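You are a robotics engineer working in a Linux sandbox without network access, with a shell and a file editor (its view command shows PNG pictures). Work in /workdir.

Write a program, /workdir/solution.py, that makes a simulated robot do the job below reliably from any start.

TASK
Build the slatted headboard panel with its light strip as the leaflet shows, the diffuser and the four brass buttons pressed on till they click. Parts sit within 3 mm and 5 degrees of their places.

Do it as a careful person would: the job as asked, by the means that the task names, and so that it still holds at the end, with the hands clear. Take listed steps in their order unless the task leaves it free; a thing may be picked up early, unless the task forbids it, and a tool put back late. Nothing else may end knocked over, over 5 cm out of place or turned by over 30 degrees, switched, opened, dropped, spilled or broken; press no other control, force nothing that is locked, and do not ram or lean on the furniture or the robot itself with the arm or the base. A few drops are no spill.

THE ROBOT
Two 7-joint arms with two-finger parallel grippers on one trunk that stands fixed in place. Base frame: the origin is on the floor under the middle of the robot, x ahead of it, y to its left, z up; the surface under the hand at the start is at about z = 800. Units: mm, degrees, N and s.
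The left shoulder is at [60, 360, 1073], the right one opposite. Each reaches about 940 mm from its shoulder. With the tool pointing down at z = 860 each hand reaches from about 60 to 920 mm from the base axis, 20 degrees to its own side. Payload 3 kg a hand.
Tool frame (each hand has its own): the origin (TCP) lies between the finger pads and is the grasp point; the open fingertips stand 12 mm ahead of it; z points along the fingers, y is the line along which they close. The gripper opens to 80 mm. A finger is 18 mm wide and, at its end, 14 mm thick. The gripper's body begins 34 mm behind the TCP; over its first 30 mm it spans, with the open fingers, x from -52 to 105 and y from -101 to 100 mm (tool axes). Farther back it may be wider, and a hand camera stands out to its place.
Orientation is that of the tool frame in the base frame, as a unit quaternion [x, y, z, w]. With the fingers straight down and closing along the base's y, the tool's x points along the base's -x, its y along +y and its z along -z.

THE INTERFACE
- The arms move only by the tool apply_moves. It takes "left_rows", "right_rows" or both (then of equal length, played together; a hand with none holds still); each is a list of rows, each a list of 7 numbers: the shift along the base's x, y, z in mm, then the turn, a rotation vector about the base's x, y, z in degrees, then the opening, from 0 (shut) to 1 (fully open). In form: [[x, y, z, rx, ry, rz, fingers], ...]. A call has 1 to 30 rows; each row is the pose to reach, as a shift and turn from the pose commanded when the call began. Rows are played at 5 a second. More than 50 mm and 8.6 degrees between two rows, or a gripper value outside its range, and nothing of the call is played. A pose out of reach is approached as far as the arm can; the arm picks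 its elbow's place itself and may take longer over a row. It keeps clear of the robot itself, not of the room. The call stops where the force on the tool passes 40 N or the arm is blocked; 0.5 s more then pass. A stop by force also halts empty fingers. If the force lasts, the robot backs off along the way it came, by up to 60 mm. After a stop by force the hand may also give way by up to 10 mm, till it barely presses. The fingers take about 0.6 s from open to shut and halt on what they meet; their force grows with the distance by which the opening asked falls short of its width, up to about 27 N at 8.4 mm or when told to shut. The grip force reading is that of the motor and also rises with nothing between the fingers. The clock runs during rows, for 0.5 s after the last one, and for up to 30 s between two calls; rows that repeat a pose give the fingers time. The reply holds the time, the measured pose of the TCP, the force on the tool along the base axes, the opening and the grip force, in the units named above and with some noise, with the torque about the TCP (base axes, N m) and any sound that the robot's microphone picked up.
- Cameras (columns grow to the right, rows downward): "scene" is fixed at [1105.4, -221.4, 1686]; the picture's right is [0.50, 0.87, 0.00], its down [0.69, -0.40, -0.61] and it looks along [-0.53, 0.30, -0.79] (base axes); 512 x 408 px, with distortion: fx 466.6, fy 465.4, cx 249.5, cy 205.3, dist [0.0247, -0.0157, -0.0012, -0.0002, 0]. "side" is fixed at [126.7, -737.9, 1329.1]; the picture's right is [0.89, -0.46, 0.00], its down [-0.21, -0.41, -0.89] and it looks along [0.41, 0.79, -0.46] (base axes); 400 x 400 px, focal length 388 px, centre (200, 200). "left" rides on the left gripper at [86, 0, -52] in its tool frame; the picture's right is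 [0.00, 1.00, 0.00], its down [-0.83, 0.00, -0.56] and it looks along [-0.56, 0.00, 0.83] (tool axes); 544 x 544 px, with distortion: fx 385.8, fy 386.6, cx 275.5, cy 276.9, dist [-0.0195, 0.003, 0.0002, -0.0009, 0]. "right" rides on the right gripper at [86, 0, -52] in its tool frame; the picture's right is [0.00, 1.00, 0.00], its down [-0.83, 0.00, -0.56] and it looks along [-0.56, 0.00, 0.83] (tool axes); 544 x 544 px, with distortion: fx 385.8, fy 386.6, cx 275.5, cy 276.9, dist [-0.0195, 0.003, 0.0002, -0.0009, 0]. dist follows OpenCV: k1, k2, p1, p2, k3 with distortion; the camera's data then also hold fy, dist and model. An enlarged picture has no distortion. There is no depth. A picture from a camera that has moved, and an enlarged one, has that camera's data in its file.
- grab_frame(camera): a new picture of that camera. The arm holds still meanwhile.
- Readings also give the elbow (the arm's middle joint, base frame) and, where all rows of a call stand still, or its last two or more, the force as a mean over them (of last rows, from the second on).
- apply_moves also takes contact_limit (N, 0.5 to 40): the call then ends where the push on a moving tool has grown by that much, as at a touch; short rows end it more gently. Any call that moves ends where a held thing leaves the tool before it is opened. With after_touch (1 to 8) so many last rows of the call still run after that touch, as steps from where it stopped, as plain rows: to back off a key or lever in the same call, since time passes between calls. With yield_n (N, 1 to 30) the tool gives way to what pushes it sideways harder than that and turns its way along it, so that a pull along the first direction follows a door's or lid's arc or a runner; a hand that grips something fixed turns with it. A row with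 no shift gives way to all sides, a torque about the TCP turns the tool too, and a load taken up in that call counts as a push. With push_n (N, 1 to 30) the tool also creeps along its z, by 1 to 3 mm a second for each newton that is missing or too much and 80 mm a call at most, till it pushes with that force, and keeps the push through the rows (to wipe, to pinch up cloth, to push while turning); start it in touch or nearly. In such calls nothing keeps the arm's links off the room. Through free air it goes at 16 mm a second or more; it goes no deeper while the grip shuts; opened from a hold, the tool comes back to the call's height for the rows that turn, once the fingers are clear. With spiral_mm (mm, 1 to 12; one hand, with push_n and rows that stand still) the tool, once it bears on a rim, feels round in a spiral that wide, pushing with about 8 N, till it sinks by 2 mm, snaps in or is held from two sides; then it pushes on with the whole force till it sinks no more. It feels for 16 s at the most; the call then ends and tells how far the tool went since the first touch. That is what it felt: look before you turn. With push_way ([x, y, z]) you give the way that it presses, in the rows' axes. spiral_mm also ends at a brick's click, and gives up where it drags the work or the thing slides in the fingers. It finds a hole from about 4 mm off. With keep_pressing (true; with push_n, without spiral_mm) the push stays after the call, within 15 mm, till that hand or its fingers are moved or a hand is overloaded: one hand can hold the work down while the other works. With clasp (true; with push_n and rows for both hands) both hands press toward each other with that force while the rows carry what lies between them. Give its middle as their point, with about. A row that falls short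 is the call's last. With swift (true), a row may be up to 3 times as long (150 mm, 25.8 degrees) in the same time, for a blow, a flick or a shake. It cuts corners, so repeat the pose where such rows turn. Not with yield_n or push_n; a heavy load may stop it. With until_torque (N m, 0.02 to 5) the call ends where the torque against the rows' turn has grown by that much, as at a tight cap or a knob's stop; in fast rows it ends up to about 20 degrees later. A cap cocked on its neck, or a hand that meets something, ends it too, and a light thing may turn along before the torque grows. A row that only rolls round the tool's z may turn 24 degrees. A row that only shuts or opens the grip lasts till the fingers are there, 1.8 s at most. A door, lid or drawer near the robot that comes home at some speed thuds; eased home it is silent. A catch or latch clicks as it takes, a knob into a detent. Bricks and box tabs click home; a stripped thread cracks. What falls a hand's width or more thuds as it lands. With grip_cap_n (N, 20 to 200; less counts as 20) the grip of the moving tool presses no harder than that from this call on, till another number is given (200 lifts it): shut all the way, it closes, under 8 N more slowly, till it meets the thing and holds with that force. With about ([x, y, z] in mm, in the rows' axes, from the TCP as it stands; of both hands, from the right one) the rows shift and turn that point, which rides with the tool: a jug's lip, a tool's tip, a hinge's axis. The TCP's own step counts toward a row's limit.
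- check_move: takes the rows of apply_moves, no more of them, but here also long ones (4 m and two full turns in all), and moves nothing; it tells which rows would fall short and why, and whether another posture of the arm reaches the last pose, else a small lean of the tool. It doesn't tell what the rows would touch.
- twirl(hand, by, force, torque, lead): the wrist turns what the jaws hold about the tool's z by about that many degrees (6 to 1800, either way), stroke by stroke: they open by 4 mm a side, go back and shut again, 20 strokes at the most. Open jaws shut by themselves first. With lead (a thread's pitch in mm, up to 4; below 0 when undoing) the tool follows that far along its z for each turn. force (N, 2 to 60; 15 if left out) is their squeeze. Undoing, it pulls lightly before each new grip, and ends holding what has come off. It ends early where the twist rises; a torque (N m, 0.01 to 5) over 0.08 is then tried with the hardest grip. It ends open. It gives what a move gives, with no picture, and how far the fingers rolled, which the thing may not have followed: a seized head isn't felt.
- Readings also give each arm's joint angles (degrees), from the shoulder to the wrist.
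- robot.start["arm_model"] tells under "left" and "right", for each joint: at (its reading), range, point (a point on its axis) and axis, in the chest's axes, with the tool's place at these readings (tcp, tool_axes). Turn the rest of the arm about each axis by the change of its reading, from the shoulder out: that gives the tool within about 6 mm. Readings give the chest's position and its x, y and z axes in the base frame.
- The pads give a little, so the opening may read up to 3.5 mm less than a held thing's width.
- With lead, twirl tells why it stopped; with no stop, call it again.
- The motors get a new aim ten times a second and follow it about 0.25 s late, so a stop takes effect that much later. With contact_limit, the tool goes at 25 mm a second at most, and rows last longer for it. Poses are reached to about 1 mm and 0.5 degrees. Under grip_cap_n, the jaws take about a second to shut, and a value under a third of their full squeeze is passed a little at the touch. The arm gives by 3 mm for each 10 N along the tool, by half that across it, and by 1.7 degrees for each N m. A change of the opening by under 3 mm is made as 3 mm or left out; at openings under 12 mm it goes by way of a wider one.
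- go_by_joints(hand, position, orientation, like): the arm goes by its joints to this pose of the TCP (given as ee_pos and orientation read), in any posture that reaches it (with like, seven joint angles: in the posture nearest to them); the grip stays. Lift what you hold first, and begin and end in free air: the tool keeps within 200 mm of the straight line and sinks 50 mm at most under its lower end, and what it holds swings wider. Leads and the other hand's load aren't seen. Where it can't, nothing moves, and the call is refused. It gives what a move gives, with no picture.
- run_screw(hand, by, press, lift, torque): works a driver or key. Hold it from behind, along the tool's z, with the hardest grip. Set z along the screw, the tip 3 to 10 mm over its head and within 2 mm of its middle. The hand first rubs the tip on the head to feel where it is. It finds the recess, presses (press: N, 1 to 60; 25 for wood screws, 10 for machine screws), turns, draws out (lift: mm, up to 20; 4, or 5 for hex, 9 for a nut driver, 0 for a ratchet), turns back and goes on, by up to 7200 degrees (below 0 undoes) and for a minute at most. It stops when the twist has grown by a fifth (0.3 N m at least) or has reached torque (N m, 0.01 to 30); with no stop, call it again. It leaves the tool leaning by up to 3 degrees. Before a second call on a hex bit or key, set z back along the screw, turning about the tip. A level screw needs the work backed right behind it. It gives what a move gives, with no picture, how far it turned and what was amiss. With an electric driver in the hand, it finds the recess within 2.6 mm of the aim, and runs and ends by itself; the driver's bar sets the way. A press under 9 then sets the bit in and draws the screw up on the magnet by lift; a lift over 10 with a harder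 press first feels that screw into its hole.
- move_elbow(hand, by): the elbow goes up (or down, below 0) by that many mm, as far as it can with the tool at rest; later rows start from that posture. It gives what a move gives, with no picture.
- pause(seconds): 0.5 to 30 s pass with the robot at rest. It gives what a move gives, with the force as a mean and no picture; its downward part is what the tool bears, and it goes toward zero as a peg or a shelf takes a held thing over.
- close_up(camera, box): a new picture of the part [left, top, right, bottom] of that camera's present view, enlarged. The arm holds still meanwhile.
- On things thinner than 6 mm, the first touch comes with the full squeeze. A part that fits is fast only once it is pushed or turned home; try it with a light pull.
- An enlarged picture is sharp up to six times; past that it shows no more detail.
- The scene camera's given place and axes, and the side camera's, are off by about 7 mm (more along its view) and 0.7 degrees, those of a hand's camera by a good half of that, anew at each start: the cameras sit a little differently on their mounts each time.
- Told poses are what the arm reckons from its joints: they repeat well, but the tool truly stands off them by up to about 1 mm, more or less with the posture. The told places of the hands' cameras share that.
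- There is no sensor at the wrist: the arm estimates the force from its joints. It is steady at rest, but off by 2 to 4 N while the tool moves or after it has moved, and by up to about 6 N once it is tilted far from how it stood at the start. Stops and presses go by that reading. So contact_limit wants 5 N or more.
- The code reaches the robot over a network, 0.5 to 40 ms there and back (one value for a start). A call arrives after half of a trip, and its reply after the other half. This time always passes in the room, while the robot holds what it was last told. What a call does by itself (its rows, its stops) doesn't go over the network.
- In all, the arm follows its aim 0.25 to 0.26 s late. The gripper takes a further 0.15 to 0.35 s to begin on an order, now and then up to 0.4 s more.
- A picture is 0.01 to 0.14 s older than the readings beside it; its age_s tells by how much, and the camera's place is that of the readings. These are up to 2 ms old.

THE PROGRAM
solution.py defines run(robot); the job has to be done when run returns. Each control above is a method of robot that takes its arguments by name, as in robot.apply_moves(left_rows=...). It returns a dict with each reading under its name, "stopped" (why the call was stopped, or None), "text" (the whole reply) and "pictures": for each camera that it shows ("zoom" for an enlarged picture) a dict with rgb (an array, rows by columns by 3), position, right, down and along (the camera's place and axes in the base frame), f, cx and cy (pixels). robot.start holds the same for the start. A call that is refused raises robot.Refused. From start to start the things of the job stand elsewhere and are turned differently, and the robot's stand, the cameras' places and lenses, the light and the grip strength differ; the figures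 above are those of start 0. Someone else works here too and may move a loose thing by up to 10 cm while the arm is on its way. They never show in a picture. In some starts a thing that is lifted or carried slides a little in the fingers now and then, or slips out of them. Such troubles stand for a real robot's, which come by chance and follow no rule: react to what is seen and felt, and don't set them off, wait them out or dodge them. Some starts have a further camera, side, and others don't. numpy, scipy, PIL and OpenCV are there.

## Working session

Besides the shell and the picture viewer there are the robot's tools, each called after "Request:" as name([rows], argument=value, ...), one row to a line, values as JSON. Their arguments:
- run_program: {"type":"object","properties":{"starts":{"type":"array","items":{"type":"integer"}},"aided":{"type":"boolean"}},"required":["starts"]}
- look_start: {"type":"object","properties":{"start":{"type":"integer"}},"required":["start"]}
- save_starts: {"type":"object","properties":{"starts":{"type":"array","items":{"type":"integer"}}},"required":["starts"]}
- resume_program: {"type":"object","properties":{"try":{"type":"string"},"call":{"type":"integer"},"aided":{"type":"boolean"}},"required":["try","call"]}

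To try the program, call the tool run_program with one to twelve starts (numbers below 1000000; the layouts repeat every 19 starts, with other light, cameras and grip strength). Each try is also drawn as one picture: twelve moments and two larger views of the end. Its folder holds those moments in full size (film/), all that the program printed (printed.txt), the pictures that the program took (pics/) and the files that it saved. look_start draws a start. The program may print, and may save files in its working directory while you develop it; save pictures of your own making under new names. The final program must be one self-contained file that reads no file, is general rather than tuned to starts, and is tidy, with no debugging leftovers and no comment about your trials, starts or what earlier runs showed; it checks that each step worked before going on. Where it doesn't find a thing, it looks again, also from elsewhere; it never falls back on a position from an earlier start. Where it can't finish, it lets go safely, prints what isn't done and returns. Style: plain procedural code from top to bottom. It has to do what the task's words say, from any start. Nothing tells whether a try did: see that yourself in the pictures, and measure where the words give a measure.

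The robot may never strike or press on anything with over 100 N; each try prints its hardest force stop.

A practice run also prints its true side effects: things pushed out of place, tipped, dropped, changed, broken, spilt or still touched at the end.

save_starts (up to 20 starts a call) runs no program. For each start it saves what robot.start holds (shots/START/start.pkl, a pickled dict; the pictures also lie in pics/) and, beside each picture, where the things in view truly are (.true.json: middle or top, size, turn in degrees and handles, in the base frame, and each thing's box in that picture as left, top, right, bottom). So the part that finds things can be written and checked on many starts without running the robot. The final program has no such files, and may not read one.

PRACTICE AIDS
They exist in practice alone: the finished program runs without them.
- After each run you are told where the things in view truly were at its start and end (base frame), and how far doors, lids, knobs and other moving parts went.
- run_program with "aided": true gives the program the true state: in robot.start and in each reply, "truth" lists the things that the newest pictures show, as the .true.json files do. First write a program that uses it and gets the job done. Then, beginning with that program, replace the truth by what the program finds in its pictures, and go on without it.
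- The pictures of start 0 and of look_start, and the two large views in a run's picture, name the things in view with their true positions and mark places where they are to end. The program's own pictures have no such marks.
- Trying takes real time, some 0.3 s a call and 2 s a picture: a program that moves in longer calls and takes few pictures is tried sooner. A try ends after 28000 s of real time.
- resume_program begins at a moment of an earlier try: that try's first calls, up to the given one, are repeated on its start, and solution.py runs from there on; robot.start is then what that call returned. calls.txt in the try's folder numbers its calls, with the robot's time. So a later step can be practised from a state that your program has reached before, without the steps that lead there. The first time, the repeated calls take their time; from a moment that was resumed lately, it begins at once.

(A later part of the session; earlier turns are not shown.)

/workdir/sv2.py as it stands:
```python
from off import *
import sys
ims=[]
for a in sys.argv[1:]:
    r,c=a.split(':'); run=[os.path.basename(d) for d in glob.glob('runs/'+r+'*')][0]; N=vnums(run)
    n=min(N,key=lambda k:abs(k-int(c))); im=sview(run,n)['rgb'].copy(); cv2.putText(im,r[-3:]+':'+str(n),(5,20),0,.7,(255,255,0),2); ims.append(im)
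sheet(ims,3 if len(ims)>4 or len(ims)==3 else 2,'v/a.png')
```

Request:
run_program(starts=[131,164,165,166,167,168,169,170,171,172,173,174])

```text
start 131: the program ran to its end; ended at 1002 s after 514 calls; force stops 0; side effects: none; picture: runs/035_start131/film.png
truly, at the start (base frame, mm): notched batten middle [502.0, -220.0, 822.0], turned 0.0 degrees; oak capping rail middle [502.0, -330.0, 831.0], turned 0.0 degrees; notched batten middle [502.0, -273.0, 822.0], turned 0.0 degrees; oak capping rail middle [502.0, -392.0, 831.0], turned 0.0 degrees; walnut slat middle [372.0, 255.0, 825.0], turned 0.0 degrees; oak slat middle [423.0, 255.0, 825.0], turned 0.0 degrees; oak slat middle [474.0, 255.0, 825.0], turned 0.0 degrees; oak slat middle [525.0, 255.0, 825.0], turned 0.0 degrees; walnut slat middle [726.0, 259.0, 814.0], turned 45.0 degrees; oak slat middle [615.0, 275.0, 825.0], turned -7.0 degrees; aluminium light channel middle [474.0, 408.0, 821.0], turned -105.0 degrees; light strip middle [372.0, 68.0, 817.0], turned 0.0 degrees; opal diffuser middle [372.0, -108.0, 816.0], turned 0.0 degrees; brass cover button middle [601.0, -497.0, 807.0], turned 49.0 degrees; brass cover button middle [548.0, -493.0, 807.0], turned -114.0 degrees; brass cover button middle [389.0, -489.0, 807.0], turned 143.0 degrees
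truly, at the end (base frame, mm): notched batten middle [576.0, -21.0, 834.0], turned 90.0 degrees; oak capping rail middle [619.0, -21.0, 843.0], turned 90.0 degrees; notched batten middle [486.0, -21.0, 834.0], turned 90.0 degrees; oak capping rail middle [443.0, -21.0, 843.0], turned -90.0 degrees; walnut slat middle [531.0, -93.0, 842.0], turned -90.0 degrees; oak slat middle [531.0, 15.0, 842.0], turned 90.0 degrees; oak slat middle [531.0, -56.0, 842.0], turned 90.0 degrees; oak slat middle [531.0, -129.0, 842.0], turned -90.0 degrees; walnut slat middle [531.0, 51.0, 842.0], turned 90.0 degrees; oak slat middle [531.0, 88.0, 842.0], turned 90.0 degrees; aluminium light channel middle [531.0, -21.0, 838.0], turned -90.0 degrees; light strip middle [531.0, -21.0, 847.0], turned 90.0 degrees; opal diffuser middle [531.0, -21.0, 852.0], turned 90.0 degrees; brass cover button middle [624.0, -130.0, 870.0], turned 34.0 degrees; brass cover button middle [437.0, 90.0, 870.0], turned 81.0 degrees; brass cover button middle [438.0, -130.0, 870.0], turned 127.0 degrees

start 164: the program ran to its end; ended at 967 s after 515 calls; force stops 0; side effects: none; picture: runs/035_start164/film.png
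truly, at the start (base frame, mm): notched batten middle [452.0, -120.0, 822.0], turned 0.0 degrees; oak capping rail middle [452.0, -230.0, 831.0], turned 0.0 degrees; notched batten middle [452.0, -173.0, 822.0], turned 0.0 degrees; oak capping rail middle [452.0, -292.0, 831.0], turned 0.0 degrees; walnut slat middle [322.0, 355.0, 825.0], turned 0.0 degrees; oak slat middle [344.0, 487.0, 825.0], turned 85.0 degrees; oak slat middle [424.0, 355.0, 825.0], turned 0.0 degrees; oak slat middle [475.0, 355.0, 825.0], turned 0.0 degrees; walnut slat middle [526.0, 355.0, 825.0], turned 0.0 degrees; oak slat middle [577.0, 355.0, 825.0], turned 0.0 degrees; aluminium light channel middle [523.0, 533.0, 820.0], turned 127.0 degrees; light strip middle [322.0, 168.0, 817.0], turned 0.0 degrees; opal diffuser middle [322.0, -8.0, 816.0], turned 0.0 degrees; brass cover button middle [537.0, -382.0, 807.0], turned -42.0 degrees; brass cover button middle [388.0, -394.0, 807.0], turned 67.0 degrees; brass cover button middle [600.0, -350.0, 819.0], turned 46.0 degrees
truly, at the end (base frame, mm): notched batten middle [525.0, 80.0, 834.0], turned 90.0 degrees; oak capping rail middle [568.0, 80.0, 843.0], turned 90.0 degrees; notched batten middle [436.0, 80.0, 834.0], turned 90.0 degrees; oak capping rail middle [392.0, 79.0, 843.0], turned -90.0 degrees; walnut slat middle [481.0, 152.0, 842.0], turned 90.0 degrees; oak slat middle [481.0, 188.0, 842.0], turned 90.0 degrees; oak slat middle [481.0, 44.0, 842.0], turned -90.0 degrees; oak slat middle [480.0, -28.0, 842.0], turned 90.0 degrees; walnut slat middle [481.0, 8.0, 842.0], turned -90.0 degrees; oak slat middle [480.0, 115.0, 842.0], turned 90.0 degrees; aluminium light channel middle [481.0, 80.0, 838.0], turned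 90.0 degrees; light strip middle [481.0, 80.0, 847.0], turned 90.0 degrees; opal diffuser middle [481.0, 80.0, 852.0], turned 90.0 degrees; brass cover button middle [574.0, -30.0, 870.0], turned -42.0 degrees; brass cover button middle [573.0, 190.0, 870.0], turned -129.0 degrees; brass cover button middle [387.0, 190.0, 870.0], turned 151.0 degrees

start 165: the program ran to its end; ended at 1030 s after 538 calls; force stops 0; side effects: none; picture: runs/035_start165/film.png
truly, at the start (base frame, mm): notched batten middle [502.0, -120.0, 822.0], turned 0.0 degrees; oak capping rail middle [502.0, -230.0, 831.0], turned 0.0 degrees; notched batten middle [502.0, -173.0, 822.0], turned 0.0 degrees; oak capping rail middle [502.0, -292.0, 831.0], turned 0.0 degrees; walnut slat middle [372.0, 355.0, 825.0], turned 0.0 degrees; oak slat middle [423.0, 355.0, 825.0], turned 0.0 degrees; oak slat middle [474.0, 355.0, 825.0], turned 0.0 degrees; oak slat middle [525.0, 355.0, 825.0], turned 0.0 degrees; walnut slat middle [576.0, 355.0, 825.0], turned 0.0 degrees; oak slat middle [705.0, 402.0, 814.0], turned 154.0 degrees; aluminium light channel middle [565.0, 540.0, 818.0], turned 111.0 degrees; light strip middle [372.0, 168.0, 817.0], turned 0.0 degrees; opal diffuser middle [372.0, -8.0, 816.0], turned 0.0 degrees; brass cover button middle [400.0, -345.0, 819.0], turned -90.0 degrees; brass cover button middle [399.0, -402.0, 807.0], turned -116.0 degrees; brass cover button middle [540.0, -402.0, 807.0], turned 134.0 degrees
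truly, at the end (base frame, mm): notched batten middle [575.0, 80.0, 834.0], turned 90.0 degrees; oak capping rail middle [619.0, 80.0, 843.0], turned 90.0 degrees; notched batten middle [485.0, 80.0, 834.0], turned 90.0 degrees; oak capping rail middle [442.0, 80.0, 843.0], turned -90.0 degrees; walnut slat middle [530.0, 152.0, 842.0], turned 90.0 degrees; oak slat middle [530.0, 116.0, 842.0], turned -90.0 degrees; oak slat middle [530.0, 44.0, 842.0], turned 90.0 degrees; oak slat middle [530.0, -28.0, 842.0], turned -90.0 degrees; walnut slat middle [530.0, 8.0, 842.0], turned 90.0 degrees; oak slat middle [530.0, 188.0, 842.0], turned 90.0 degrees; aluminium light channel middle [530.0, 80.0, 838.0], turned 90.0 degrees; light strip middle [530.0, 80.0, 847.0], turned 90.0 degrees; opal diffuser middle [530.0, 80.0, 852.0], turned 90.0 degrees; brass cover button middle [437.0, -30.0, 870.0], turned -137.0 degrees; brass cover button middle [623.0, 190.0, 870.0], turned -176.0 degrees; brass cover button middle [623.0, -30.0, 870.0], turned -32.0 degrees

start 166: the program ran to its end; ended at 1650 s after 591 calls; force stops 0; side effects: none; picture: runs/035_start166/film.png
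truly, at the start (base frame, mm): notched batten middle [452.0, -220.0, 822.0], turned 0.0 degrees; oak capping rail middle [452.0, -330.0, 831.0], turned 0.0 degrees; notched batten middle [452.0, -273.0, 822.0], turned 0.0 degrees; oak capping rail middle [452.0, -392.0, 831.0], turned 0.0 degrees; walnut slat middle [322.0, 255.0, 825.0], turned 0.0 degrees; oak slat middle [373.0, 255.0, 825.0], turned 0.0 degrees; oak slat middle [424.0, 255.0, 825.0], turned 0.0 degrees; oak slat middle [475.0, 255.0, 825.0], turned 0.0 degrees; walnut slat middle [526.0, 255.0, 825.0], turned 0.0 degrees; oak slat middle [654.0, 308.0, 820.0], turned -62.0 degrees; aluminium light channel middle [384.0, 440.0, 820.0], turned 150.0 degrees; light strip middle [322.0, 68.0, 817.0], turned 0.0 degrees; opal diffuser middle [322.0, -108.0, 816.0], turned 0.0 degrees; brass cover button middle [467.0, -456.0, 819.0], turned -49.0 degrees; brass cover button middle [531.0, -442.0, 819.0], turned 166.0 degrees; brass cover button middle [363.0, -503.0, 807.0], turned -20.0 degrees
truly, at the end (base frame, mm): notched batten middle [480.0, 13.0, 838.0], turned 84.0 degrees; oak capping rail middle [522.0, 8.0, 846.0], turned 84.0 degrees; notched batten middle [391.0, 23.0, 840.0], turned 84.0 degrees; oak capping rail middle [602.0, -40.0, 816.0], turned 90.0 degrees; walnut slat middle [443.0, 90.0, 846.0], turned -96.0 degrees; oak slat middle [439.0, 54.0, 847.0], turned -96.0 degrees; oak slat middle [432.0, -17.0, 848.0], turned 84.0 degrees; oak slat middle [424.0, -89.0, 849.0], turned -96.0 degrees; walnut slat middle [428.0, -53.0, 848.0], turned -96.0 degrees; oak slat middle [448.0, 125.0, 846.0], turned 84.0 degrees; aluminium light channel middle [435.0, 18.0, 843.0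], turned 84.0 degrees; light strip middle [435.0, 19.0, 852.0], turned -96.0 degrees; opal diffuser middle [436.0, 19.0, 856.0], turned 84.0 degrees; brass cover button middle [437.0, -408.0, 819.0], turned -49.0 degrees; brass cover button middle [501.0, -394.0, 819.0], turned 166.0 degrees; brass cover button middle [363.0, -503.0, 807.0], turned -20.0 degrees
Not done: batten, batten, rail, rail, button, button, button, button

start 167: the program ran to its end; ended at 920 s after 487 calls; force stops 0; side effects: none; picture: runs/035_start167/film.png
truly, at the start (base frame, mm): notched batten middle [552.0, -170.0, 822.0], turned 0.0 degrees; oak capping rail middle [552.0, -280.0, 831.0], turned 0.0 degrees; notched batten middle [552.0, -223.0, 822.0], turned 0.0 degrees; oak capping rail middle [552.0, -342.0, 831.0], turned 0.0 degrees; walnut slat middle [444.0, 467.0, 825.0], turned -41.0 degrees; oak slat middle [473.0, 305.0, 825.0], turned 0.0 degrees; oak slat middle [524.0, 305.0, 825.0], turned 0.0 degrees; oak slat middle [575.0, 305.0, 825.0], turned 0.0 degrees; walnut slat middle [626.0, 305.0, 825.0], turned 0.0 degrees; oak slat middle [678.0, 351.0, 825.0], turned 1.0 degrees; aluminium light channel middle [602.0, 478.0, 821.0], turned 95.0 degrees; light strip middle [422.0, 118.0, 817.0], turned 0.0 degrees; opal diffuser middle [422.0, -58.0, 816.0], turned 0.0 degrees; brass cover button middle [445.0, -458.0, 807.0], turned -126.0 degrees; brass cover button middle [702.0, -385.0, 819.0], turned -125.0 degrees; brass cover button middle [615.0, -441.0, 807.0], turned -128.0 degrees
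truly, at the end (base frame, mm): notched batten middle [624.0, 29.0, 834.0], turned 90.0 degrees; oak capping rail middle [667.0, 29.0, 843.0], turned 90.0 degrees; notched batten middle [534.0, 29.0, 834.0], turned 90.0 degrees; oak capping rail middle [491.0, 29.0, 843.0], turned -90.0 degrees; walnut slat middle [580.0, 101.0, 842.0], turned -90.0 degrees; oak slat middle [580.0, 65.0, 842.0], turned 90.0 degrees; oak slat middle [580.0, -7.0, 842.0], turned 90.0 degrees; oak slat middle [579.0, -79.0, 842.0], turned -90.0 degrees; walnut slat middle [580.0, -43.0, 842.0], turned -90.0 degrees; oak slat middle [579.0, 137.0, 842.0], turned -90.0 degrees; aluminium light channel middle [580.0, 29.0, 838.0], turned 90.0 degrees; light strip middle [580.0, 29.0, 847.0], turned 90.0 degrees; opal diffuser middle [580.0, 29.0, 852.0], turned 90.0 degrees; brass cover button middle [672.0, 139.0, 870.0], turned 169.0 degrees; brass cover button middle [486.0, 139.0, 870.0], turned -19.0 degrees; brass cover button middle [672.0, -81.0, 870.0], turned 22.0 degrees

start 168: the program ran to its end; ended at 920 s after 499 calls; force stops 0; side effects: none; picture: runs/035_start168/film.png
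truly, at the start (base frame, mm): notched batten middle [402.0, -120.0, 822.0], turned 0.0 degrees; oak capping rail middle [402.0, -230.0, 831.0], turned 0.0 degrees; notched batten middle [402.0, -173.0, 822.0], turned 0.0 degrees; oak capping rail middle [374.0, -297.0, 831.0], turned -8.0 degrees; walnut slat middle [272.0, 355.0, 825.0], turned 0.0 degrees; oak slat middle [323.0, 355.0, 825.0], turned 0.0 degrees; oak slat middle [374.0, 355.0, 825.0], turned 0.0 degrees; oak slat middle [425.0, 355.0, 825.0], turned 0.0 degrees; walnut slat middle [476.0, 355.0, 825.0], turned 0.0 degrees; oak slat middle [604.0, 388.0, 820.0], turned -101.0 degrees; aluminium light channel middle [492.0, 504.0, 821.0], turned -117.0 degrees; light strip middle [272.0, 168.0, 817.0], turned 0.0 degrees; opal diffuser middle [272.0, -8.0, 816.0], turned 0.0 degrees; brass cover button middle [560.0, -398.0, 807.0], turned -164.0 degrees; brass cover button middle [338.0, -382.0, 807.0], turned 41.0 degrees; brass cover button middle [590.0, -172.0, 807.0], turned 124.0 degrees
truly, at the end (base frame, mm): notched batten middle [475.0, 81.0, 834.0], turned 90.0 degrees; oak capping rail middle [518.0, 80.0, 843.0], turned 90.0 degrees; notched batten middle [385.0, 80.0, 834.0], turned -90.0 degrees; oak capping rail middle [343.0, 80.0, 843.0], turned -90.0 degrees; walnut slat middle [431.0, 153.0, 842.0], turned 90.0 degrees; oak slat middle [430.0, 116.0, 842.0], turned 90.0 degrees; oak slat middle [431.0, 45.0, 842.0], turned 90.0 degrees; oak slat middle [431.0, -28.0, 842.0], turned -90.0 degrees; walnut slat middle [431.0, 9.0, 842.0], turned -90.0 degrees; oak slat middle [430.0, 189.0, 842.0], turned 90.0 degrees; aluminium light channel middle [431.0, 81.0, 838.0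], turned -90.0 degrees; light strip middle [431.0, 80.0, 847.0], turned 90.0 degrees; opal diffuser middle [431.0, 81.0, 852.0], turned 90.0 degrees; brass cover button middle [337.0, 190.0, 870.0], turned -19.0 degrees; socket tester middle [550.0, -743.0, 940.0], turned 180.0 degrees; glue gun switch middle [600.0, -570.0, 949.0], turned to -8.0 degrees (shut -8.0, open 8.0)
truly, parts that move: glue gun switch turns from -8 (shut) to 8 (open) degrees: -8 at the start, -8 to -8 on the way, -8 at the end

start 169: the program ran to its end; ended at 965 s after 533 calls; force stops 0; side effects: none; picture: runs/035_start169/film.png
truly, at the start (base frame, mm): notched batten middle [502.0, -220.0, 822.0], turned 0.0 degrees; oak capping rail middle [502.0, -330.0, 831.0], turned 0.0 degrees; notched batten middle [502.0, -273.0, 822.0], turned 0.0 degrees; oak capping rail middle [502.0, -392.0, 831.0], turned 0.0 degrees; walnut slat middle [372.0, 255.0, 825.0], turned 0.0 degrees; oak slat middle [423.0, 255.0, 825.0], turned 0.0 degrees; oak slat middle [474.0, 255.0, 825.0], turned 0.0 degrees; oak slat middle [525.0, 255.0, 825.0], turned 0.0 degrees; walnut slat middle [726.0, 259.0, 814.0], turned 45.0 degrees; oak slat middle [615.0, 275.0, 825.0], turned -7.0 degrees; aluminium light channel middle [474.0, 408.0, 821.0], turned -105.0 degrees; light strip middle [372.0, 68.0, 817.0], turned 0.0 degrees; opal diffuser middle [372.0, -108.0, 816.0], turned 0.0 degrees; brass cover button middle [601.0, -497.0, 807.0], turned 49.0 degrees; brass cover button middle [548.0, -493.0, 807.0], turned -114.0 degrees; brass cover button middle [389.0, -489.0, 807.0], turned 143.0 degrees
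truly, at the end (base frame, mm): notched batten middle [575.0, -19.0, 834.0], turned 90.0 degrees; oak capping rail middle [618.0, -19.0, 843.0], turned 90.0 degrees; notched batten middle [485.0, -19.0, 834.0], turned 90.0 degrees; oak capping rail middle [442.0, -20.0, 843.0], turned -90.0 degrees; walnut slat middle [530.0, -91.0, 842.0], turned -90.0 degrees; oak slat middle [530.0, 17.0, 842.0], turned 90.0 degrees; oak slat middle [530.0, -55.0, 842.0], turned 90.0 degrees; oak slat middle [530.0, -127.0, 842.0], turned -90.0 degrees; walnut slat middle [530.0, 53.0, 842.0], turned 90.0 degrees; oak slat middle [530.0, 89.0, 842.0], turned -90.0 degrees; aluminium light channel middle [530.0, -19.0, 838.0], turned -90.0 degrees; light strip middle [530.0, -19.0, 847.0], turned 90.0 degrees; opal diffuser middle [530.0, -19.0, 852.0], turned 90.0 degrees; brass cover button middle [623.0, -129.0, 870.0], turned 34.0 degrees; brass cover button middle [437.0, 90.0, 870.0], turned 74.0 degrees; brass cover button middle [437.0, -130.0, 870.0], turned 128.0 degrees

start 170: the program ran to its end; ended at 1059 s after 538 calls; force stops 0; side effects: none; picture: runs/035_start170/film.png
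truly, at the start (base frame, mm): notched batten middle [452.0, -170.0, 822.0], turned 0.0 degrees; oak capping rail middle [444.0, -269.0, 831.0], turned 179.0 degrees; notched batten middle [424.0, -213.0, 822.0], turned -3.0 degrees; oak capping rail middle [452.0, -342.0, 831.0], turned 0.0 degrees; walnut slat middle [322.0, 305.0, 825.0], turned 0.0 degrees; oak slat middle [373.0, 305.0, 825.0], turned 0.0 degrees; oak slat middle [424.0, 305.0, 825.0], turned 0.0 degrees; oak slat middle [475.0, 305.0, 825.0], turned 0.0 degrees; walnut slat middle [526.0, 305.0, 825.0], turned 0.0 degrees; oak slat middle [671.0, 323.0, 820.0], turned -101.0 degrees; aluminium light channel middle [402.0, 508.0, 810.0], turned 91.0 degrees; light strip middle [322.0, 118.0, 817.0], turned 0.0 degrees; opal diffuser middle [322.0, -58.0, 816.0], turned 0.0 degrees; brass cover button middle [380.0, -460.0, 807.0], turned -30.0 degrees; brass cover button middle [399.0, -414.0, 819.0], turned -116.0 degrees; brass cover button middle [339.0, -437.0, 807.0], turned -137.0 degrees
truly, at the end (base frame, mm): notched batten middle [526.0, 30.0, 834.0], turned -90.0 degrees; oak capping rail middle [568.0, 30.0, 843.0], turned 90.0 degrees; notched batten middle [436.0, 30.0, 834.0], turned 90.0 degrees; oak capping rail middle [392.0, 30.0, 843.0], turned -90.0 degrees; walnut slat middle [481.0, 102.0, 842.0], turned 90.0 degrees; oak slat middle [481.0, 66.0, 842.0], turned 90.0 degrees; oak slat middle [481.0, -6.0, 842.0], turned -90.0 degrees; oak slat middle [481.0, -78.0, 842.0], turned -90.0 degrees; walnut slat middle [481.0, -42.0, 842.0], turned -90.0 degrees; oak slat middle [481.0, 138.0, 842.0], turned 90.0 degrees; aluminium light channel middle [481.0, 30.0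, 838.0], turned 90.0 degrees; light strip middle [481.0, 30.0, 847.0], turned -90.0 degrees; opal diffuser middle [481.0, 30.0, 852.0], turned 91.0 degrees; brass cover button middle [573.0, -79.0, 870.0], turned 73.0 degrees; brass cover button middle [387.0, -79.0, 870.0], turned 74.0 degrees; brass cover button middle [573.0, 141.0, 870.0], turned 73.0 degrees

start 171: the program ran to its end; ended at 949 s after 507 calls; force stops 0; side effects: none; picture: runs/035_start171/film.png
truly, at the start (base frame, mm): notched batten middle [552.0, -70.0, 822.0], turned 0.0 degrees; oak capping rail middle [552.0, -180.0, 831.0], turned 0.0 degrees; notched batten middle [552.0, -123.0, 822.0], turned 0.0 degrees; oak capping rail middle [552.0, -242.0, 831.0], turned 0.0 degrees; walnut slat middle [422.0, 405.0, 825.0], turned 0.0 degrees; oak slat middle [473.0, 405.0, 825.0], turned 0.0 degrees; oak slat middle [524.0, 405.0, 825.0], turned 0.0 degrees; oak slat middle [575.0, 405.0, 825.0], turned 0.0 degrees; walnut slat middle [626.0, 405.0, 825.0], turned 0.0 degrees; oak slat middle [725.0, 431.0, 823.0], turned -144.0 degrees; aluminium light channel middle [598.0, 589.0, 819.0], turned 57.0 degrees; light strip middle [422.0, 218.0, 817.0], turned 0.0 degrees; opal diffuser middle [422.0, 42.0, 816.0], turned 0.0 degrees; brass cover button middle [533.0, -284.0, 819.0], turned 178.0 degrees; brass cover button middle [477.0, -341.0, 807.0], turned 106.0 degrees; brass cover button middle [746.0, -177.0, 807.0], turned 73.0 degrees
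truly, at the end (base frame, mm): notched batten middle [625.0, 131.0, 834.0], turned 90.0 degrees; oak capping rail middle [667.0, 130.0, 843.0], turned 90.0 degrees; notched batten middle [535.0, 130.0, 834.0], turned 90.0 degrees; oak capping rail middle [492.0, 131.0, 843.0], turned -90.0 degrees; walnut slat middle [580.0, 202.0, 842.0], turned 90.0 degrees; oak slat middle [580.0, 95.0, 842.0], turned -90.0 degrees; oak slat middle [580.0, 22.0, 842.0], turned -90.0 degrees; oak slat middle [580.0, 166.0, 842.0], turned 90.0 degrees; walnut slat middle [580.0, 59.0, 842.0], turned -90.0 degrees; oak slat middle [580.0, 239.0, 842.0], turned -90.0 degrees; aluminium light channel middle [580.0, 130.0, 838.0], turned 91.0 degrees; light strip middle [581.0, 130.0, 847.0], turned 90.0 degrees; opal diffuser middle [580.0, 130.0, 852.0], turned 91.0 degrees; brass cover button middle [487.0, 21.0, 870.0], turned 152.0 degrees; brass cover button middle [673.0, 240.0, 870.0], turned 137.0 degrees; brass cover button middle [487.0, 241.0, 870.0], turned 117.0 degrees

start 172: the program ran to its end; ended at 977 s after 535 calls; force stops 0; side effects: none; picture: runs/035_start172/film.png
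truly, at the start (base frame, mm): notched batten middle [452.0, -220.0, 822.0], turned 0.0 degrees; oak capping rail middle [452.0, -330.0, 831.0], turned 0.0 degrees; notched batten middle [452.0, -273.0, 822.0], turned 0.0 degrees; oak capping rail middle [452.0, -392.0, 831.0], turned 0.0 degrees; walnut slat middle [312.0, 319.0, 825.0], turned -15.0 degrees; oak slat middle [580.0, 376.0, 825.0], turned -167.0 degrees; oak slat middle [424.0, 255.0, 825.0], turned 0.0 degrees; oak slat middle [475.0, 255.0, 825.0], turned 0.0 degrees; walnut slat middle [526.0, 255.0, 825.0], turned 0.0 degrees; oak slat middle [662.0, 228.0, 820.0], turned 80.0 degrees; aluminium light channel middle [457.0, 435.0, 820.0], turned -27.0 degrees; light strip middle [322.0, 68.0, 817.0], turned 0.0 degrees; opal diffuser middle [322.0, -108.0, 816.0], turned 0.0 degrees; brass cover button middle [604.0, -505.0, 809.0], turned -152.0 degrees; brass cover button middle [625.0, -268.0, 807.0], turned -131.0 degrees; brass cover button middle [468.0, -489.0, 809.0], turned -176.0 degrees
truly, at the end (base frame, mm): notched batten middle [526.0, -20.0, 834.0], turned 90.0 degrees; oak capping rail middle [568.0, -19.0, 843.0], turned 90.0 degrees; notched batten middle [436.0, -20.0, 834.0], turned 90.0 degrees; oak capping rail middle [393.0, -20.0, 843.0], turned -90.0 degrees; walnut slat middle [481.0, 52.0, 842.0], turned -90.0 degrees; oak slat middle [481.0, 88.0, 842.0], turned -90.0 degrees; oak slat middle [481.0, -56.0, 842.0], turned 90.0 degrees; oak slat middle [481.0, -128.0, 842.0], turned -90.0 degrees; walnut slat middle [481.0, -92.0, 842.0], turned -90.0 degrees; oak slat middle [481.0, 16.0, 842.0], turned 90.0 degrees; aluminium light channel middle [481.0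, -20.0, 838.0], turned -90.0 degrees; light strip middle [481.0, -21.0, 847.0], turned 90.0 degrees; opal diffuser middle [481.0, -20.0, 852.0], turned 90.0 degrees; brass cover button middle [573.0, 90.0, 870.0], turned -147.0 degrees; brass cover button middle [387.0, -130.0, 870.0], turned 138.0 degrees; brass cover button middle [387.0, 90.0, 870.0], turned 19.0 degrees

start 173: the program ran to its end; ended at 923 s after 501 calls; force stops 0; side effects: none; picture: runs/035_start173/film.png
truly, at the start (base frame, mm): notched batten middle [452.0, -170.0, 822.0], turned 0.0 degrees; oak capping rail middle [452.0, -280.0, 831.0], turned 0.0 degrees; notched batten middle [452.0, -223.0, 822.0], turned 0.0 degrees; oak capping rail middle [452.0, -342.0, 831.0], turned 0.0 degrees; walnut slat middle [322.0, 305.0, 825.0], turned 0.0 degrees; oak slat middle [373.0, 305.0, 825.0], turned 0.0 degrees; oak slat middle [424.0, 305.0, 825.0], turned 0.0 degrees; oak slat middle [475.0, 305.0, 825.0], turned 0.0 degrees; walnut slat middle [526.0, 305.0, 825.0], turned 0.0 degrees; oak slat middle [641.0, 332.0, 820.0], turned -144.0 degrees; aluminium light channel middle [454.0, 479.0, 821.0], turned 91.0 degrees; light strip middle [322.0, 118.0, 817.0], turned 0.0 degrees; opal diffuser middle [322.0, -58.0, 816.0], turned 0.0 degrees; brass cover button middle [643.0, -290.0, 807.0], turned -176.0 degrees; brass cover button middle [375.0, -457.0, 807.0], turned -93.0 degrees; brass cover button middle [493.0, -386.0, 819.0], turned 85.0 degrees
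truly, at the end (base frame, mm): notched batten middle [526.0, 29.0, 834.0], turned -90.0 degrees; oak capping rail middle [568.0, 29.0, 843.0], turned 90.0 degrees; notched batten middle [436.0, 29.0, 834.0], turned 90.0 degrees; oak capping rail middle [393.0, 29.0, 843.0], turned -90.0 degrees; walnut slat middle [481.0, 101.0, 842.0], turned 90.0 degrees; oak slat middle [480.0, 64.0, 842.0], turned 90.0 degrees; oak slat middle [481.0, -7.0, 842.0], turned 90.0 degrees; oak slat middle [481.0, -80.0, 842.0], turned -90.0 degrees; walnut slat middle [481.0, -43.0, 842.0], turned -90.0 degrees; oak slat middle [480.0, 137.0, 842.0], turned -90.0 degrees; aluminium light channel middle [481.0, 28.0, 838.0], turned 90.0 degrees; light strip middle [482.0, 28.0, 847.0], turned 90.0 degrees; opal diffuser middle [481.0, 28.0, 852.0], turned 90.0 degrees; brass cover button middle [387.0, 139.0, 870.0], turned -117.0 degrees; brass cover button middle [573.0, 140.0, 870.0], turned 57.0 degrees; brass cover button middle [388.0, -81.0, 870.0], turned 70.0 degrees

start 174: the program ran to its end; ended at 982 s after 489 calls; force stops 0; side effects: none; picture: runs/035_start174/film.png
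truly, at the start (base frame, mm): notched batten middle [452.0, -70.0, 822.0], turned 0.0 degrees; oak capping rail middle [452.0, -180.0, 831.0], turned 0.0 degrees; notched batten middle [452.0, -123.0, 822.0], turned 0.0 degrees; oak capping rail middle [452.0, -242.0, 831.0], turned 0.0 degrees; walnut slat middle [322.0, 405.0, 825.0], turned 0.0 degrees; oak slat middle [373.0, 405.0, 825.0], turned 0.0 degrees; oak slat middle [424.0, 405.0, 825.0], turned 0.0 degrees; oak slat middle [475.0, 405.0, 825.0], turned 0.0 degrees; walnut slat middle [526.0, 405.0, 825.0], turned 0.0 degrees; oak slat middle [577.0, 405.0, 825.0], turned 0.0 degrees; aluminium light channel middle [390.0, 579.0, 821.0], turned 68.0 degrees; light strip middle [322.0, 218.0, 817.0], turned 0.0 degrees; opal diffuser middle [322.0, 42.0, 816.0], turned 0.0 degrees; brass cover button middle [519.0, -295.0, 819.0], turned 117.0 degrees; brass cover button middle [393.0, -356.0, 807.0], turned 53.0 degrees; brass cover button middle [556.0, -287.0, 819.0], turned 44.0 degrees
truly, at the end (base frame, mm): notched batten middle [526.0, 130.0, 834.0], turned -90.0 degrees; oak capping rail middle [569.0, 130.0, 843.0], turned 90.0 degrees; notched batten middle [436.0, 130.0, 834.0], turned -90.0 degrees; oak capping rail middle [393.0, 129.0, 843.0], turned -90.0 degrees; walnut slat middle [481.0, 202.0, 842.0], turned 90.0 degrees; oak slat middle [481.0, 238.0, 842.0], turned 90.0 degrees; oak slat middle [481.0, 94.0, 842.0], turned 90.0 degrees; oak slat middle [481.0, 21.0, 842.0], turned -90.0 degrees; walnut slat middle [481.0, 57.0, 842.0], turned 90.0 degrees; oak slat middle [481.0, 166.0, 842.0], turned 90.0 degrees; aluminium light channel middle [481.0, 129.0, 838.0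], turned 90.0 degrees; light strip middle [482.0, 129.0, 847.0], turned 90.0 degrees; opal diffuser middle [481.0, 129.0, 852.0], turned 90.0 degrees; brass cover button middle [388.0, 20.0, 870.0], turned -108.0 degrees; brass cover button middle [574.0, 240.0, 870.0], turned -22.0 degrees; brass cover button middle [388.0, 240.0, 870.0], turned 28.0 degrees
```

```bash
cd /workdir; grep -n "step 10" -A150 runs/035_start166/log.txt | cut -c1-220 | head -150
```

```text
129:[323] ==== step 10 walnut slat cpu 164
130-[327] inspect walnut slat [-156.3  275.5    1.5] yaw 90.0 tilt 1.0 clarity 0.89
131-[330] pick walnut slat right cost 7.6 leeway 16 hold [-8.   0.  13.5] pitch 0.0 fix [0.24 1.67 0.61] 0.43 support 0.86 75
132-[333]   miss [ 0.37  0.18 -0.31]
133-[334]   gap 19.2 False
134-[338]   hold change [-0.78  0.82 -0.22] [-0.11  0.62 -0.05] merit 0.8 1.2
135-[338]   assembly [1.16 0.19 0.44] 0.02 0.82
136-[343]   hover miss [-0.21  0.7 ]
137-[344]   lowered [0.39 0.19 0.19] [1.2, -0.7, 3.3] False
138-[350]   assembly [0.39 0.56 1.  ] 0.1 0.77
139-[350]   seated walnut slat [-0.14  0.5  -0.79] [-0.22 -0.72 -0.25] 0.82 0.96
140-[350] ==== step 11 rail cpu 173
141-[354] inspect rail [ -29.7 -310.3    8.9] yaw 0.0 tilt 0.2 clarity 0.91
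142-[356] pick rail right cost 0.85 leeway 16 hold [-40.   0.  19.] pitch 0.0 fix [ 0.92 -0.31 -1.47] 0.36 support 0.92 99
143-[359]   miss [0.2  0.4  0.38]
144-[360]   gap 31.4 False
145-[364]   hold change [ 0.75  0.64 -0.32] [-0.72  0.35 -0.32] merit 0.75 1.2
146-[364]   assembly [-1.06  0.07  0.17] 0.06 0.89
147-[367]   hover miss [ 0.04 -0.23]
148-[368]   lowered [ 0.14 -0.03 -1.54] [-1.4, 1.7, 0.3] False
149-[374]   assembly [0.61 0.34 0.83] 0.12 0.83
150-[374]   seated rail [-2.35 -2.49  3.38] [-0.29 -0.57 -0.31] 0.87 5.98
151-[378] inspect rail [86.8 -0.3 22. ] yaw 89.7 tilt 0.7 clarity 0.87
152-[380] pick rail right cost 24.0 leeway 16 hold [-108.14    0.     71.82] pitch 24.0 fix [ 0.41  0.2  -0.7 ] 1.17 support 0.83 140
153-[383]   miss [0.39 0.13 0.04]
154-[384]   gap 31.8 False
155-[387] aside rail [-30. 230.   7.] 0.0
156-[387] WAY OUT [  86. -127.   84.] [-1, 11] [ 0.  0. 12.]
157-[388] SHORT right [-158.  230.   63.] 314.45 63.49 ['stopped in row 7 (right hand): the held thing left the tool; the commanded pose is now the measured one'] [16.8, 1.8, 19.2, 138.5, 20.8, 24.8, -45.0] 112.3
158-[388] LOST rail [ 70.12  91.68 109.27] 0.0
159-[394] scan 5 
160-[398] scan 5 
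161-[402] scan 5 
162-[406] inspect rail [ -59.7 -324.5    9. ] yaw -0.0 tilt 0.6 clarity 0.94
163-[410] inspect rail [ -60.2 -323.5    9.2] yaw 0.0 tilt 1.3 clarity 0.95
164-[412] pick rail right cost 6.45 leeway 16 hold [-42.43   0.    12.05] pitch 12.0 fix [ 0.47 -0.38 -1.78] 0.78 support 0.94 80
165-[415]   miss [ 0.27 -0.5  -0.37]
166-[416]   gap 31.8 False
167-[420]   hold change [ 1.89  0.84 -0.36] [-0.57  0.37 -0.07] merit 0.78 1.2
168-[420]   assembly [-2.05  6.03  0.09] -0.01 0.27
169-[425]   hover miss [-0.1   0.17]
170-[426]   lowered [ 0.44 -0.22 -1.43] [0.1, -0.5, 0.5] False
171-[432]   assembly [ 1.87  1.22 -0.31] 0.03 0.26
172-[432]   seated rail [ 1.93 -0.89  3.77] [-0.37  0.85 -0.22] 0.42 5.29
173-[436] inspect rail [115.4   0.8  14.9] yaw 89.2 tilt 31.5 clarity 0.66
174-[436] MAKE ROOM rail None None [-28.     0.38   0.  ]
175-[442] SLIDE [-28.     0.38   0.  ] False touch -0.26 [-1.3, 2.7, 0.1]
176-[443]   slid [-22.72   1.36   1.04] [0.1, 1.8, 0.1]
177-[449] inspect rail [120.8  -0.1   5.5] yaw -91.2 tilt 81.9 clarity 0.66
178-[449] MAKE ROOM rail None None [ -0.57 -27.99   0.  ]
179-[453] SLIDE [ -0.57 -27.99   0.  ] False touch 0.33 [-1.2, -0.3, 0.5]
180-[454]   slid [ -0.54 -32.55  -0.27] [0.4, -0.3, 0.2]
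181-[459] inspect rail [120.6   3.8   7. ] yaw -91.2 tilt 82.6 clarity 0.67
182-[459] MAKE ROOM rail None None [ 0.59 27.99 -0.  ]
183-[463] SLIDE [ 0.59 27.99 -0.  ] False touch 0.84 [0.5, -0.1, 1.1]
184-[464]   slid [ 1.47 32.33  0.64] [-0.4, -0.6, 0.8]
185-[469] inspect rail [117.6   3.6  -1.1] yaw -91.0 tilt 97.9 clarity 0.75
186-[469] MAKE ROOM rail None None [ -0.51 -28.    -0.  ]
187-[473] SLIDE [ -0.51 -28.    -0.  ] False touch 0.37 [0.7, 1.0, 2.0]
188-[474]   slid [ -0.65 -32.64  -0.03] [0.5, 1.3, -0.3]
189-[479] inspect rail [32.4 37.8 43.3] yaw 83.7 tilt 68.5 clarity 0.52
190-[483] inspect rail [39.6 34.1 44.3] yaw -96.1 tilt 74.9 clarity 0.58
191-[485] pick rail left cost 8.0 leeway 16 hold [-54.   -0.   16.8] pitch 90.0 fix [-0.13  0.2  -0.43] 0.16 support 0.51 90
192-[488]   miss [-0.23  0.16 -0.48]
193-[489]   gap 0.0 False
194-[490]   TAKE FAILED [-0.24  0.07 -0.51]
195-[495] inspect rail [118.    3.1  -1.9] yaw -91.1 tilt 98.9 clarity 0.74
196-[495] MAKE ROOM rail None None [ 0.55 27.99 -0.  ]
197-[499] SLIDE [ 0.55 27.99 -0.  ] False touch 0.29 [0.2, -0.1, 1.4]
198-[500]   slid [ 0.78 32.15  0.19] [-0.4, -2.0, -0.8]
199-[505] inspect rail [118.2   3.2  -2.7] yaw -91.1 tilt 98.8 clarity 0.72
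200-[505] MAKE ROOM rail None None [ 0.52 28.   -0.  ]
201-[509] SLIDE [ 0.52 28.   -0.  ] False touch 0.1 [0.6, 1.2, 0.8]
202-[510]   slid [ 0.63 32.08 -0.3 ] [1.7, -1.2, -0.1]
203-[515] inspect rail [118.7   7.1  -3.2] yaw -91.0 tilt 99.3 clarity 0.76
204-[515] MAKE ROOM rail None None [ -0.48 -28.     0.  ]
205-[519] SLIDE [ -0.48 -28.     0.  ] False touch -0.58 [-0.4, 0.3, 0.7]
206-[520]   slid [ -0.4  -33.3    0.13] [0.5, 2.5, 1.5]
207-[525] inspect rail [128.  -16.8  -6.5] yaw -90.5 tilt 60.1 clarity 0.80
208-[525] MAKE ROOM rail None None None
209-[529] scan 6 but(60,-399,-8|0.78) but(21,-374,-2|0.83) but(-42,-387,-6|0.78) rai(123,-18,3|0.79) rai(123,79,16|0.49)
210-[534] scan 6 rai(122,-20,-1|0.79) rai(97,-69,28|0.63)
211-[538] scan 6 rai(125,-15,-7|0.72) rai(92,-30,40|0.72)
212-[542] inspect rail [113.3 -19.7  15.4] yaw -89.8 tilt 127.1 clarity 0.66
213-[542] MAKE ROOM rail None None [28.   0.1 -0. ]
214-[547] SLIDE [28.   0.1 -0. ] False touch 0.27 [-1.0, -0.4, 0.6]
215-[548]   slid [32.63  0.31  0.28] [0.8, -0.5, -0.1]
216-[553] inspect rail [122.5 -17.    0.7] yaw 89.4 tilt 64.6 clarity 0.79
217-[553] MAKE ROOM rail None None [ -0.28 -28.     0.  ]
218-[557] SLIDE [ -0.28 -28.     0.  ] False touch 0.32 [0.7, -0.1, 0.6]
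219-[558]   slid [ -0.1  -32.23   0.12] [0.3, 0.6, -0.6]
220-[563] inspect rail [122.8 -22.    0.4] yaw 89.5 tilt 65.2 clarity 0.78
221-[563] MAKE ROOM rail None None [ -0.24 -28.     0.  ]
222-[567] SLIDE [ -0.24 -28.     0.  ] False touch 0.15 [0.1, -0.9, 1.1]
223-[568]   slid [ -0.23 -32.89   0.05] [0.6, 0.9, 0.2]
224-[573] inspect rail [123.2 -21.9  -0.9] yaw 89.4 tilt 65.5 clarity 0.79
225-[573] MAKE ROOM rail None None None
226-[577] scan 6 rai(116,-19,19|0.66) rai(124,-15,-2|0.79)
227-[582] scan 6 rai(107,-30,31|0.86) rai(122,-22,-2|0.84)
228-[586] scan 6 rai(125,-18,-6|0.80) rai(106,-9,13|0.73)
229-[590]   last look button 0 0.0
230-[590]   last look batten 571 0.26
231-[590]   last look batten 523 0.24
232-[590]   last look channel 0 0.0
233-[590]   last look strip 0 0.0
234-[590]   last look diffuser 179 0.33
235-[590]   last look oak slat 238 0.33
236-[590]   last look oak slat 232 0.33
237-[590]   last look oak slat 230 0.34
238-[590]   last look oak slat 215 0.36
239-[590]   last look walnut slat 227 0.38
240-[590]   last look walnut slat 246 0.34
241-[590]   last look button 0 0.0
242-[590]   last look button 0 0.0
243-[590]   last look button 0 0.0
244-[590]   last look rail 0 0.0
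245-[590]   last look rail 0 0.0
246-[591] ==== step 11 rail cpu 1125
```

View /workdir/runs/035_start166/film.png

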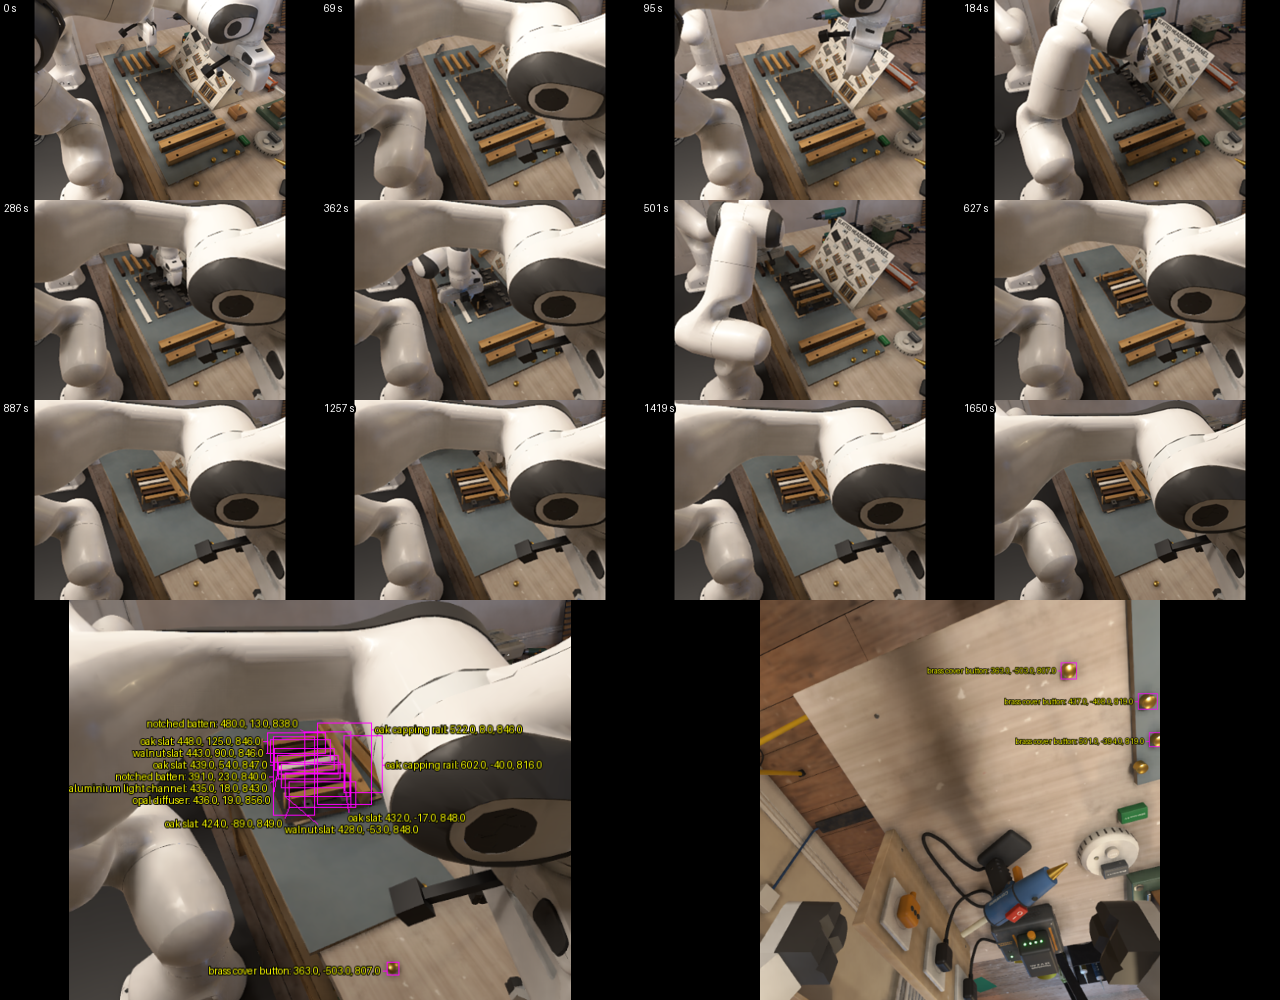

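```bash
cd /workdir; export OMP_NUM_THREADS=1; sed -n 1,10p runs/035_start166/log.txt | cut -c1-300; cat dbg.py | sed -n 1,56p; grep -E "^\[?(38[3-9]|39[01])\b" runs/035_start166/joints.txt runs/035_start166/stops.txt | cut -c1-250; cat t43.py; python sv2.py 035_start166:372 035_start166:374 035_start166:376 035_start166:380 035_start166:394 035_start166:398; grep -h "press 12" runs/0[23]*/log.txt
```

```text
[6] leaflet [121.59 -11.83 -24.  ] -0.01 0.66
[16] calibrated left 5 [-0.44  1.1  -8.99 -0.37  0.2  -0.15  0.75 -4.45 -3.69  0.    0.01  0.12] 0.25
[20] drill [188.6  378.19 183.95] 179.94 0.7
[24] scan 8 oak(-106,274,1|0.96) oak(-54,274,1|0.95) oak(175,327,-3|0.89) wal(-157,274,1|0.89) wal(47,274,1|0.86) cha(-95,459,-2|0.82) oak(-3,274,1|0.79) str(-157,86,-6|0.74)
[35] calibrated right 5 [-1.15  1.97 11.63  0.15 -0.25 -0.    3.11 -4.98  0.37  0.   -0.   -0.01] 0.2
[39] glue gun [ 106.88 -557.63  101.84] 122.07 0.65
[43] scan 16 rai(-29,-371,9|0.93) rai(-29,-310,9|0.88) bat(-30,-201,0|0.89) bat(-29,-253,0|0.84) but(-14,-435,-5|0.80) but(50,-422,-4|0.85) but(-117,-483,-16|0.81) but(90,-446,-7|0.75)
[47] scan 16 
[47] leaflet [138.94   0.48 -24.  ] -0.17 0.91
[47] ==== step 0 batten cpu 81


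# ---- development aids
import pickle, base64, zlib, time
np.set_printoptions(precision=2, suppress=True, linewidth=220)
CALLS = [0]
def dbg(*a):
    line = ' '.join(['[%d]' % CALLS[0]] + [str(round(float(x), 2) if isinstance(x, (float, np.floating)) else x) for x in a])
    open('log.txt', 'a').write(line + '\n')
def dbg_text():
    return [l for l in STATE['reply']['text'].split('\n') if not l.startswith(('left_', 'right_', 'chest', 'time_s')) and 'joints allow' not in l]
def dbg_reply(hand, options):
    extra = [l for l in STATE['reply']['text'].split('\n') if 'heard' in l.lower()]
    if extra: dbg('  SOUND', extra)
    if STATE['reply']['stopped']: open('stops.txt', 'a').write('%d %s %s\n' % (CALLS[0], options, STATE['reply']['stopped']))
    open('joints.txt', 'a').write('%d %s %s %s\n' % (CALLS[0], hand, ' '.join('%.0f' % a for a in reading(hand, 'joint angles')), ' '.join('%.0f' % a for a in tool_pose(hand)[:3, 3])))
def dbg_part(tag, p):
    dbg(tag, p['kind'], p['pose'][:3, 3].round(1), 'yaw %.1f tilt %.1f clarity %.2f' % (heading(p['pose'][:, 0]), tilt_of(p['pose']), p['clarity']))
def dbg_parts(tag):
    now = ['%s(%d,%d,%d|%.2f)' % (p['kind'][:3], *p['pose'][:3, 3], p['clarity']) for p in STATE['parts'] if not p['placed']]
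    dbg(tag, len(now), ' '.join(n for n in now if n not in STATE.get('listed', ()))); STATE['listed'] = now
def dbg_offset(aim, kind, attempt):
    o = OPT.get('offset', {}).get(kind)
    return aim @ shift(o[0], o[1]) @ turn(z=o[2]) if o and attempt == 0 else aim
def dbg_save(tag, **k):
    open('%s_%04d.pkl' % (tag, CALLS[0]), 'wb').write(pickle.dumps({'parts': STATE['parts'], **k}))
def dbg_hover(view, part, pose):
    dbg_save('hover', part=part, pose=pose, views=[view['call']])
def dbg_check(views, part, seat):
    dbg_save('check', part=part, seat=seat, views=[v['call'] for v in views])
_snap = snap
def snap(hand):
    view = _snap(hand)
    view['call'] = CALLS[0]
    rgb = STATE['reply']['pictures'][hand]['rgb']
    open('view_%04d.pkl' % CALLS[0], 'wb').write(pickle.dumps({**{k: v for k, v in view.items() if k != 'image'}, 'sum': int(rgb[::7, ::7].sum()), 'tint': STATE['tint']}))
    return view
_survey = survey
def survey():
    return 'state' in OPT or _survey()
class Counting:
    def __init__(s, r): s.r = r; s.start = r.start; s.Refused = r.Refused
    def __getattr__(s, n):
        f = getattr(s.r, n)
        def g(**k):
            CALLS[0] += 1
            return f(**k)
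        return g
def dbg_checkpoint(index, end=False):
    d = {k: v for k, v in STATE.items() if k not in ('robot', 'dbg')}
    d['reply'] = {k: v for k, v in d['reply'].items() if k not in ('pictures', 'truth')}
    open('state_%02d.z' % (99 if end else index), 'wb').write(zlib.compress(pickle.dumps((CALLS[0], index, d))))
    STATE['step'] = index
    dbg('==== step', index, STEPS[index][0] if index < len(STEPS) else 'end', 'cpu %.0f' % time.process_time())
    return index >= OPT.get('stop', 99)
def dbg_resume():
runs/035_start166/joints.txt:383 right 6 18 14 130 41 29 -107 86 -128 41
runs/035_start166/joints.txt:384 right 6 18 14 130 41 29 -107 86 -129 41
runs/035_start166/joints.txt:385 right 6 17 14 131 40 30 -105 86 -129 54
runs/035_start166/joints.txt:386 right 6 13 13 131 38 34 -102 85 -127 84
runs/035_start166/joints.txt:387 right 6 13 13 131 38 34 -102 86 -127 84
runs/035_start166/joints.txt:388 right 17 2 19 138 21 25 -45 14 -21 143
runs/035_start166/joints.txt:389 right 17 2 19 138 21 25 -45 14 -20 143
runs/035_start166/joints.txt:390 right 16 -3 19 137 20 31 -44 14 -21 183
runs/035_start166/joints.txt:391 right 27 27 20 87 -15 78 -26 68 83 207
runs/035_start166/stops.txt:388 {} stopped in row 7 (right hand): the held thing left the tool; the commanded pose is now the measured one
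from off import *
import sys
run,call=sys.argv[1],int(sys.argv[2])
restore(run,int(sys.argv[3]))
c=pickle.load(open(f'runs/{run}/check_{call:04d}.pkl','rb')); STATE['parts']=c['parts']; part=c['part']; seat=c['seat']
V=[sview(run,n) for n in c['views']]
import off; off.look=lambda *a:V
off.looking_hand=lambda p:None
print(check_seated(part,seat))
A=find_assembly(V,part)
ims=[draw(v,[{'kind':part['kind'],'pose':A@part['pose']}],1.5,neighbours(part)) for v in V]+[draw(v,[{'kind':part['kind'],'pose':A@seat}],1.5,neighbours(part)) for v in V]
sheet(ims,2,'v/a.png')
[223]   press 12 2.77 [-2.6, 0.6, 2.2]
[346]   press 12 -0.17 [-1.8, -0.1, 1.2]
[76]   press 12 0.03 [0.2, 0.0, 1.3]
```

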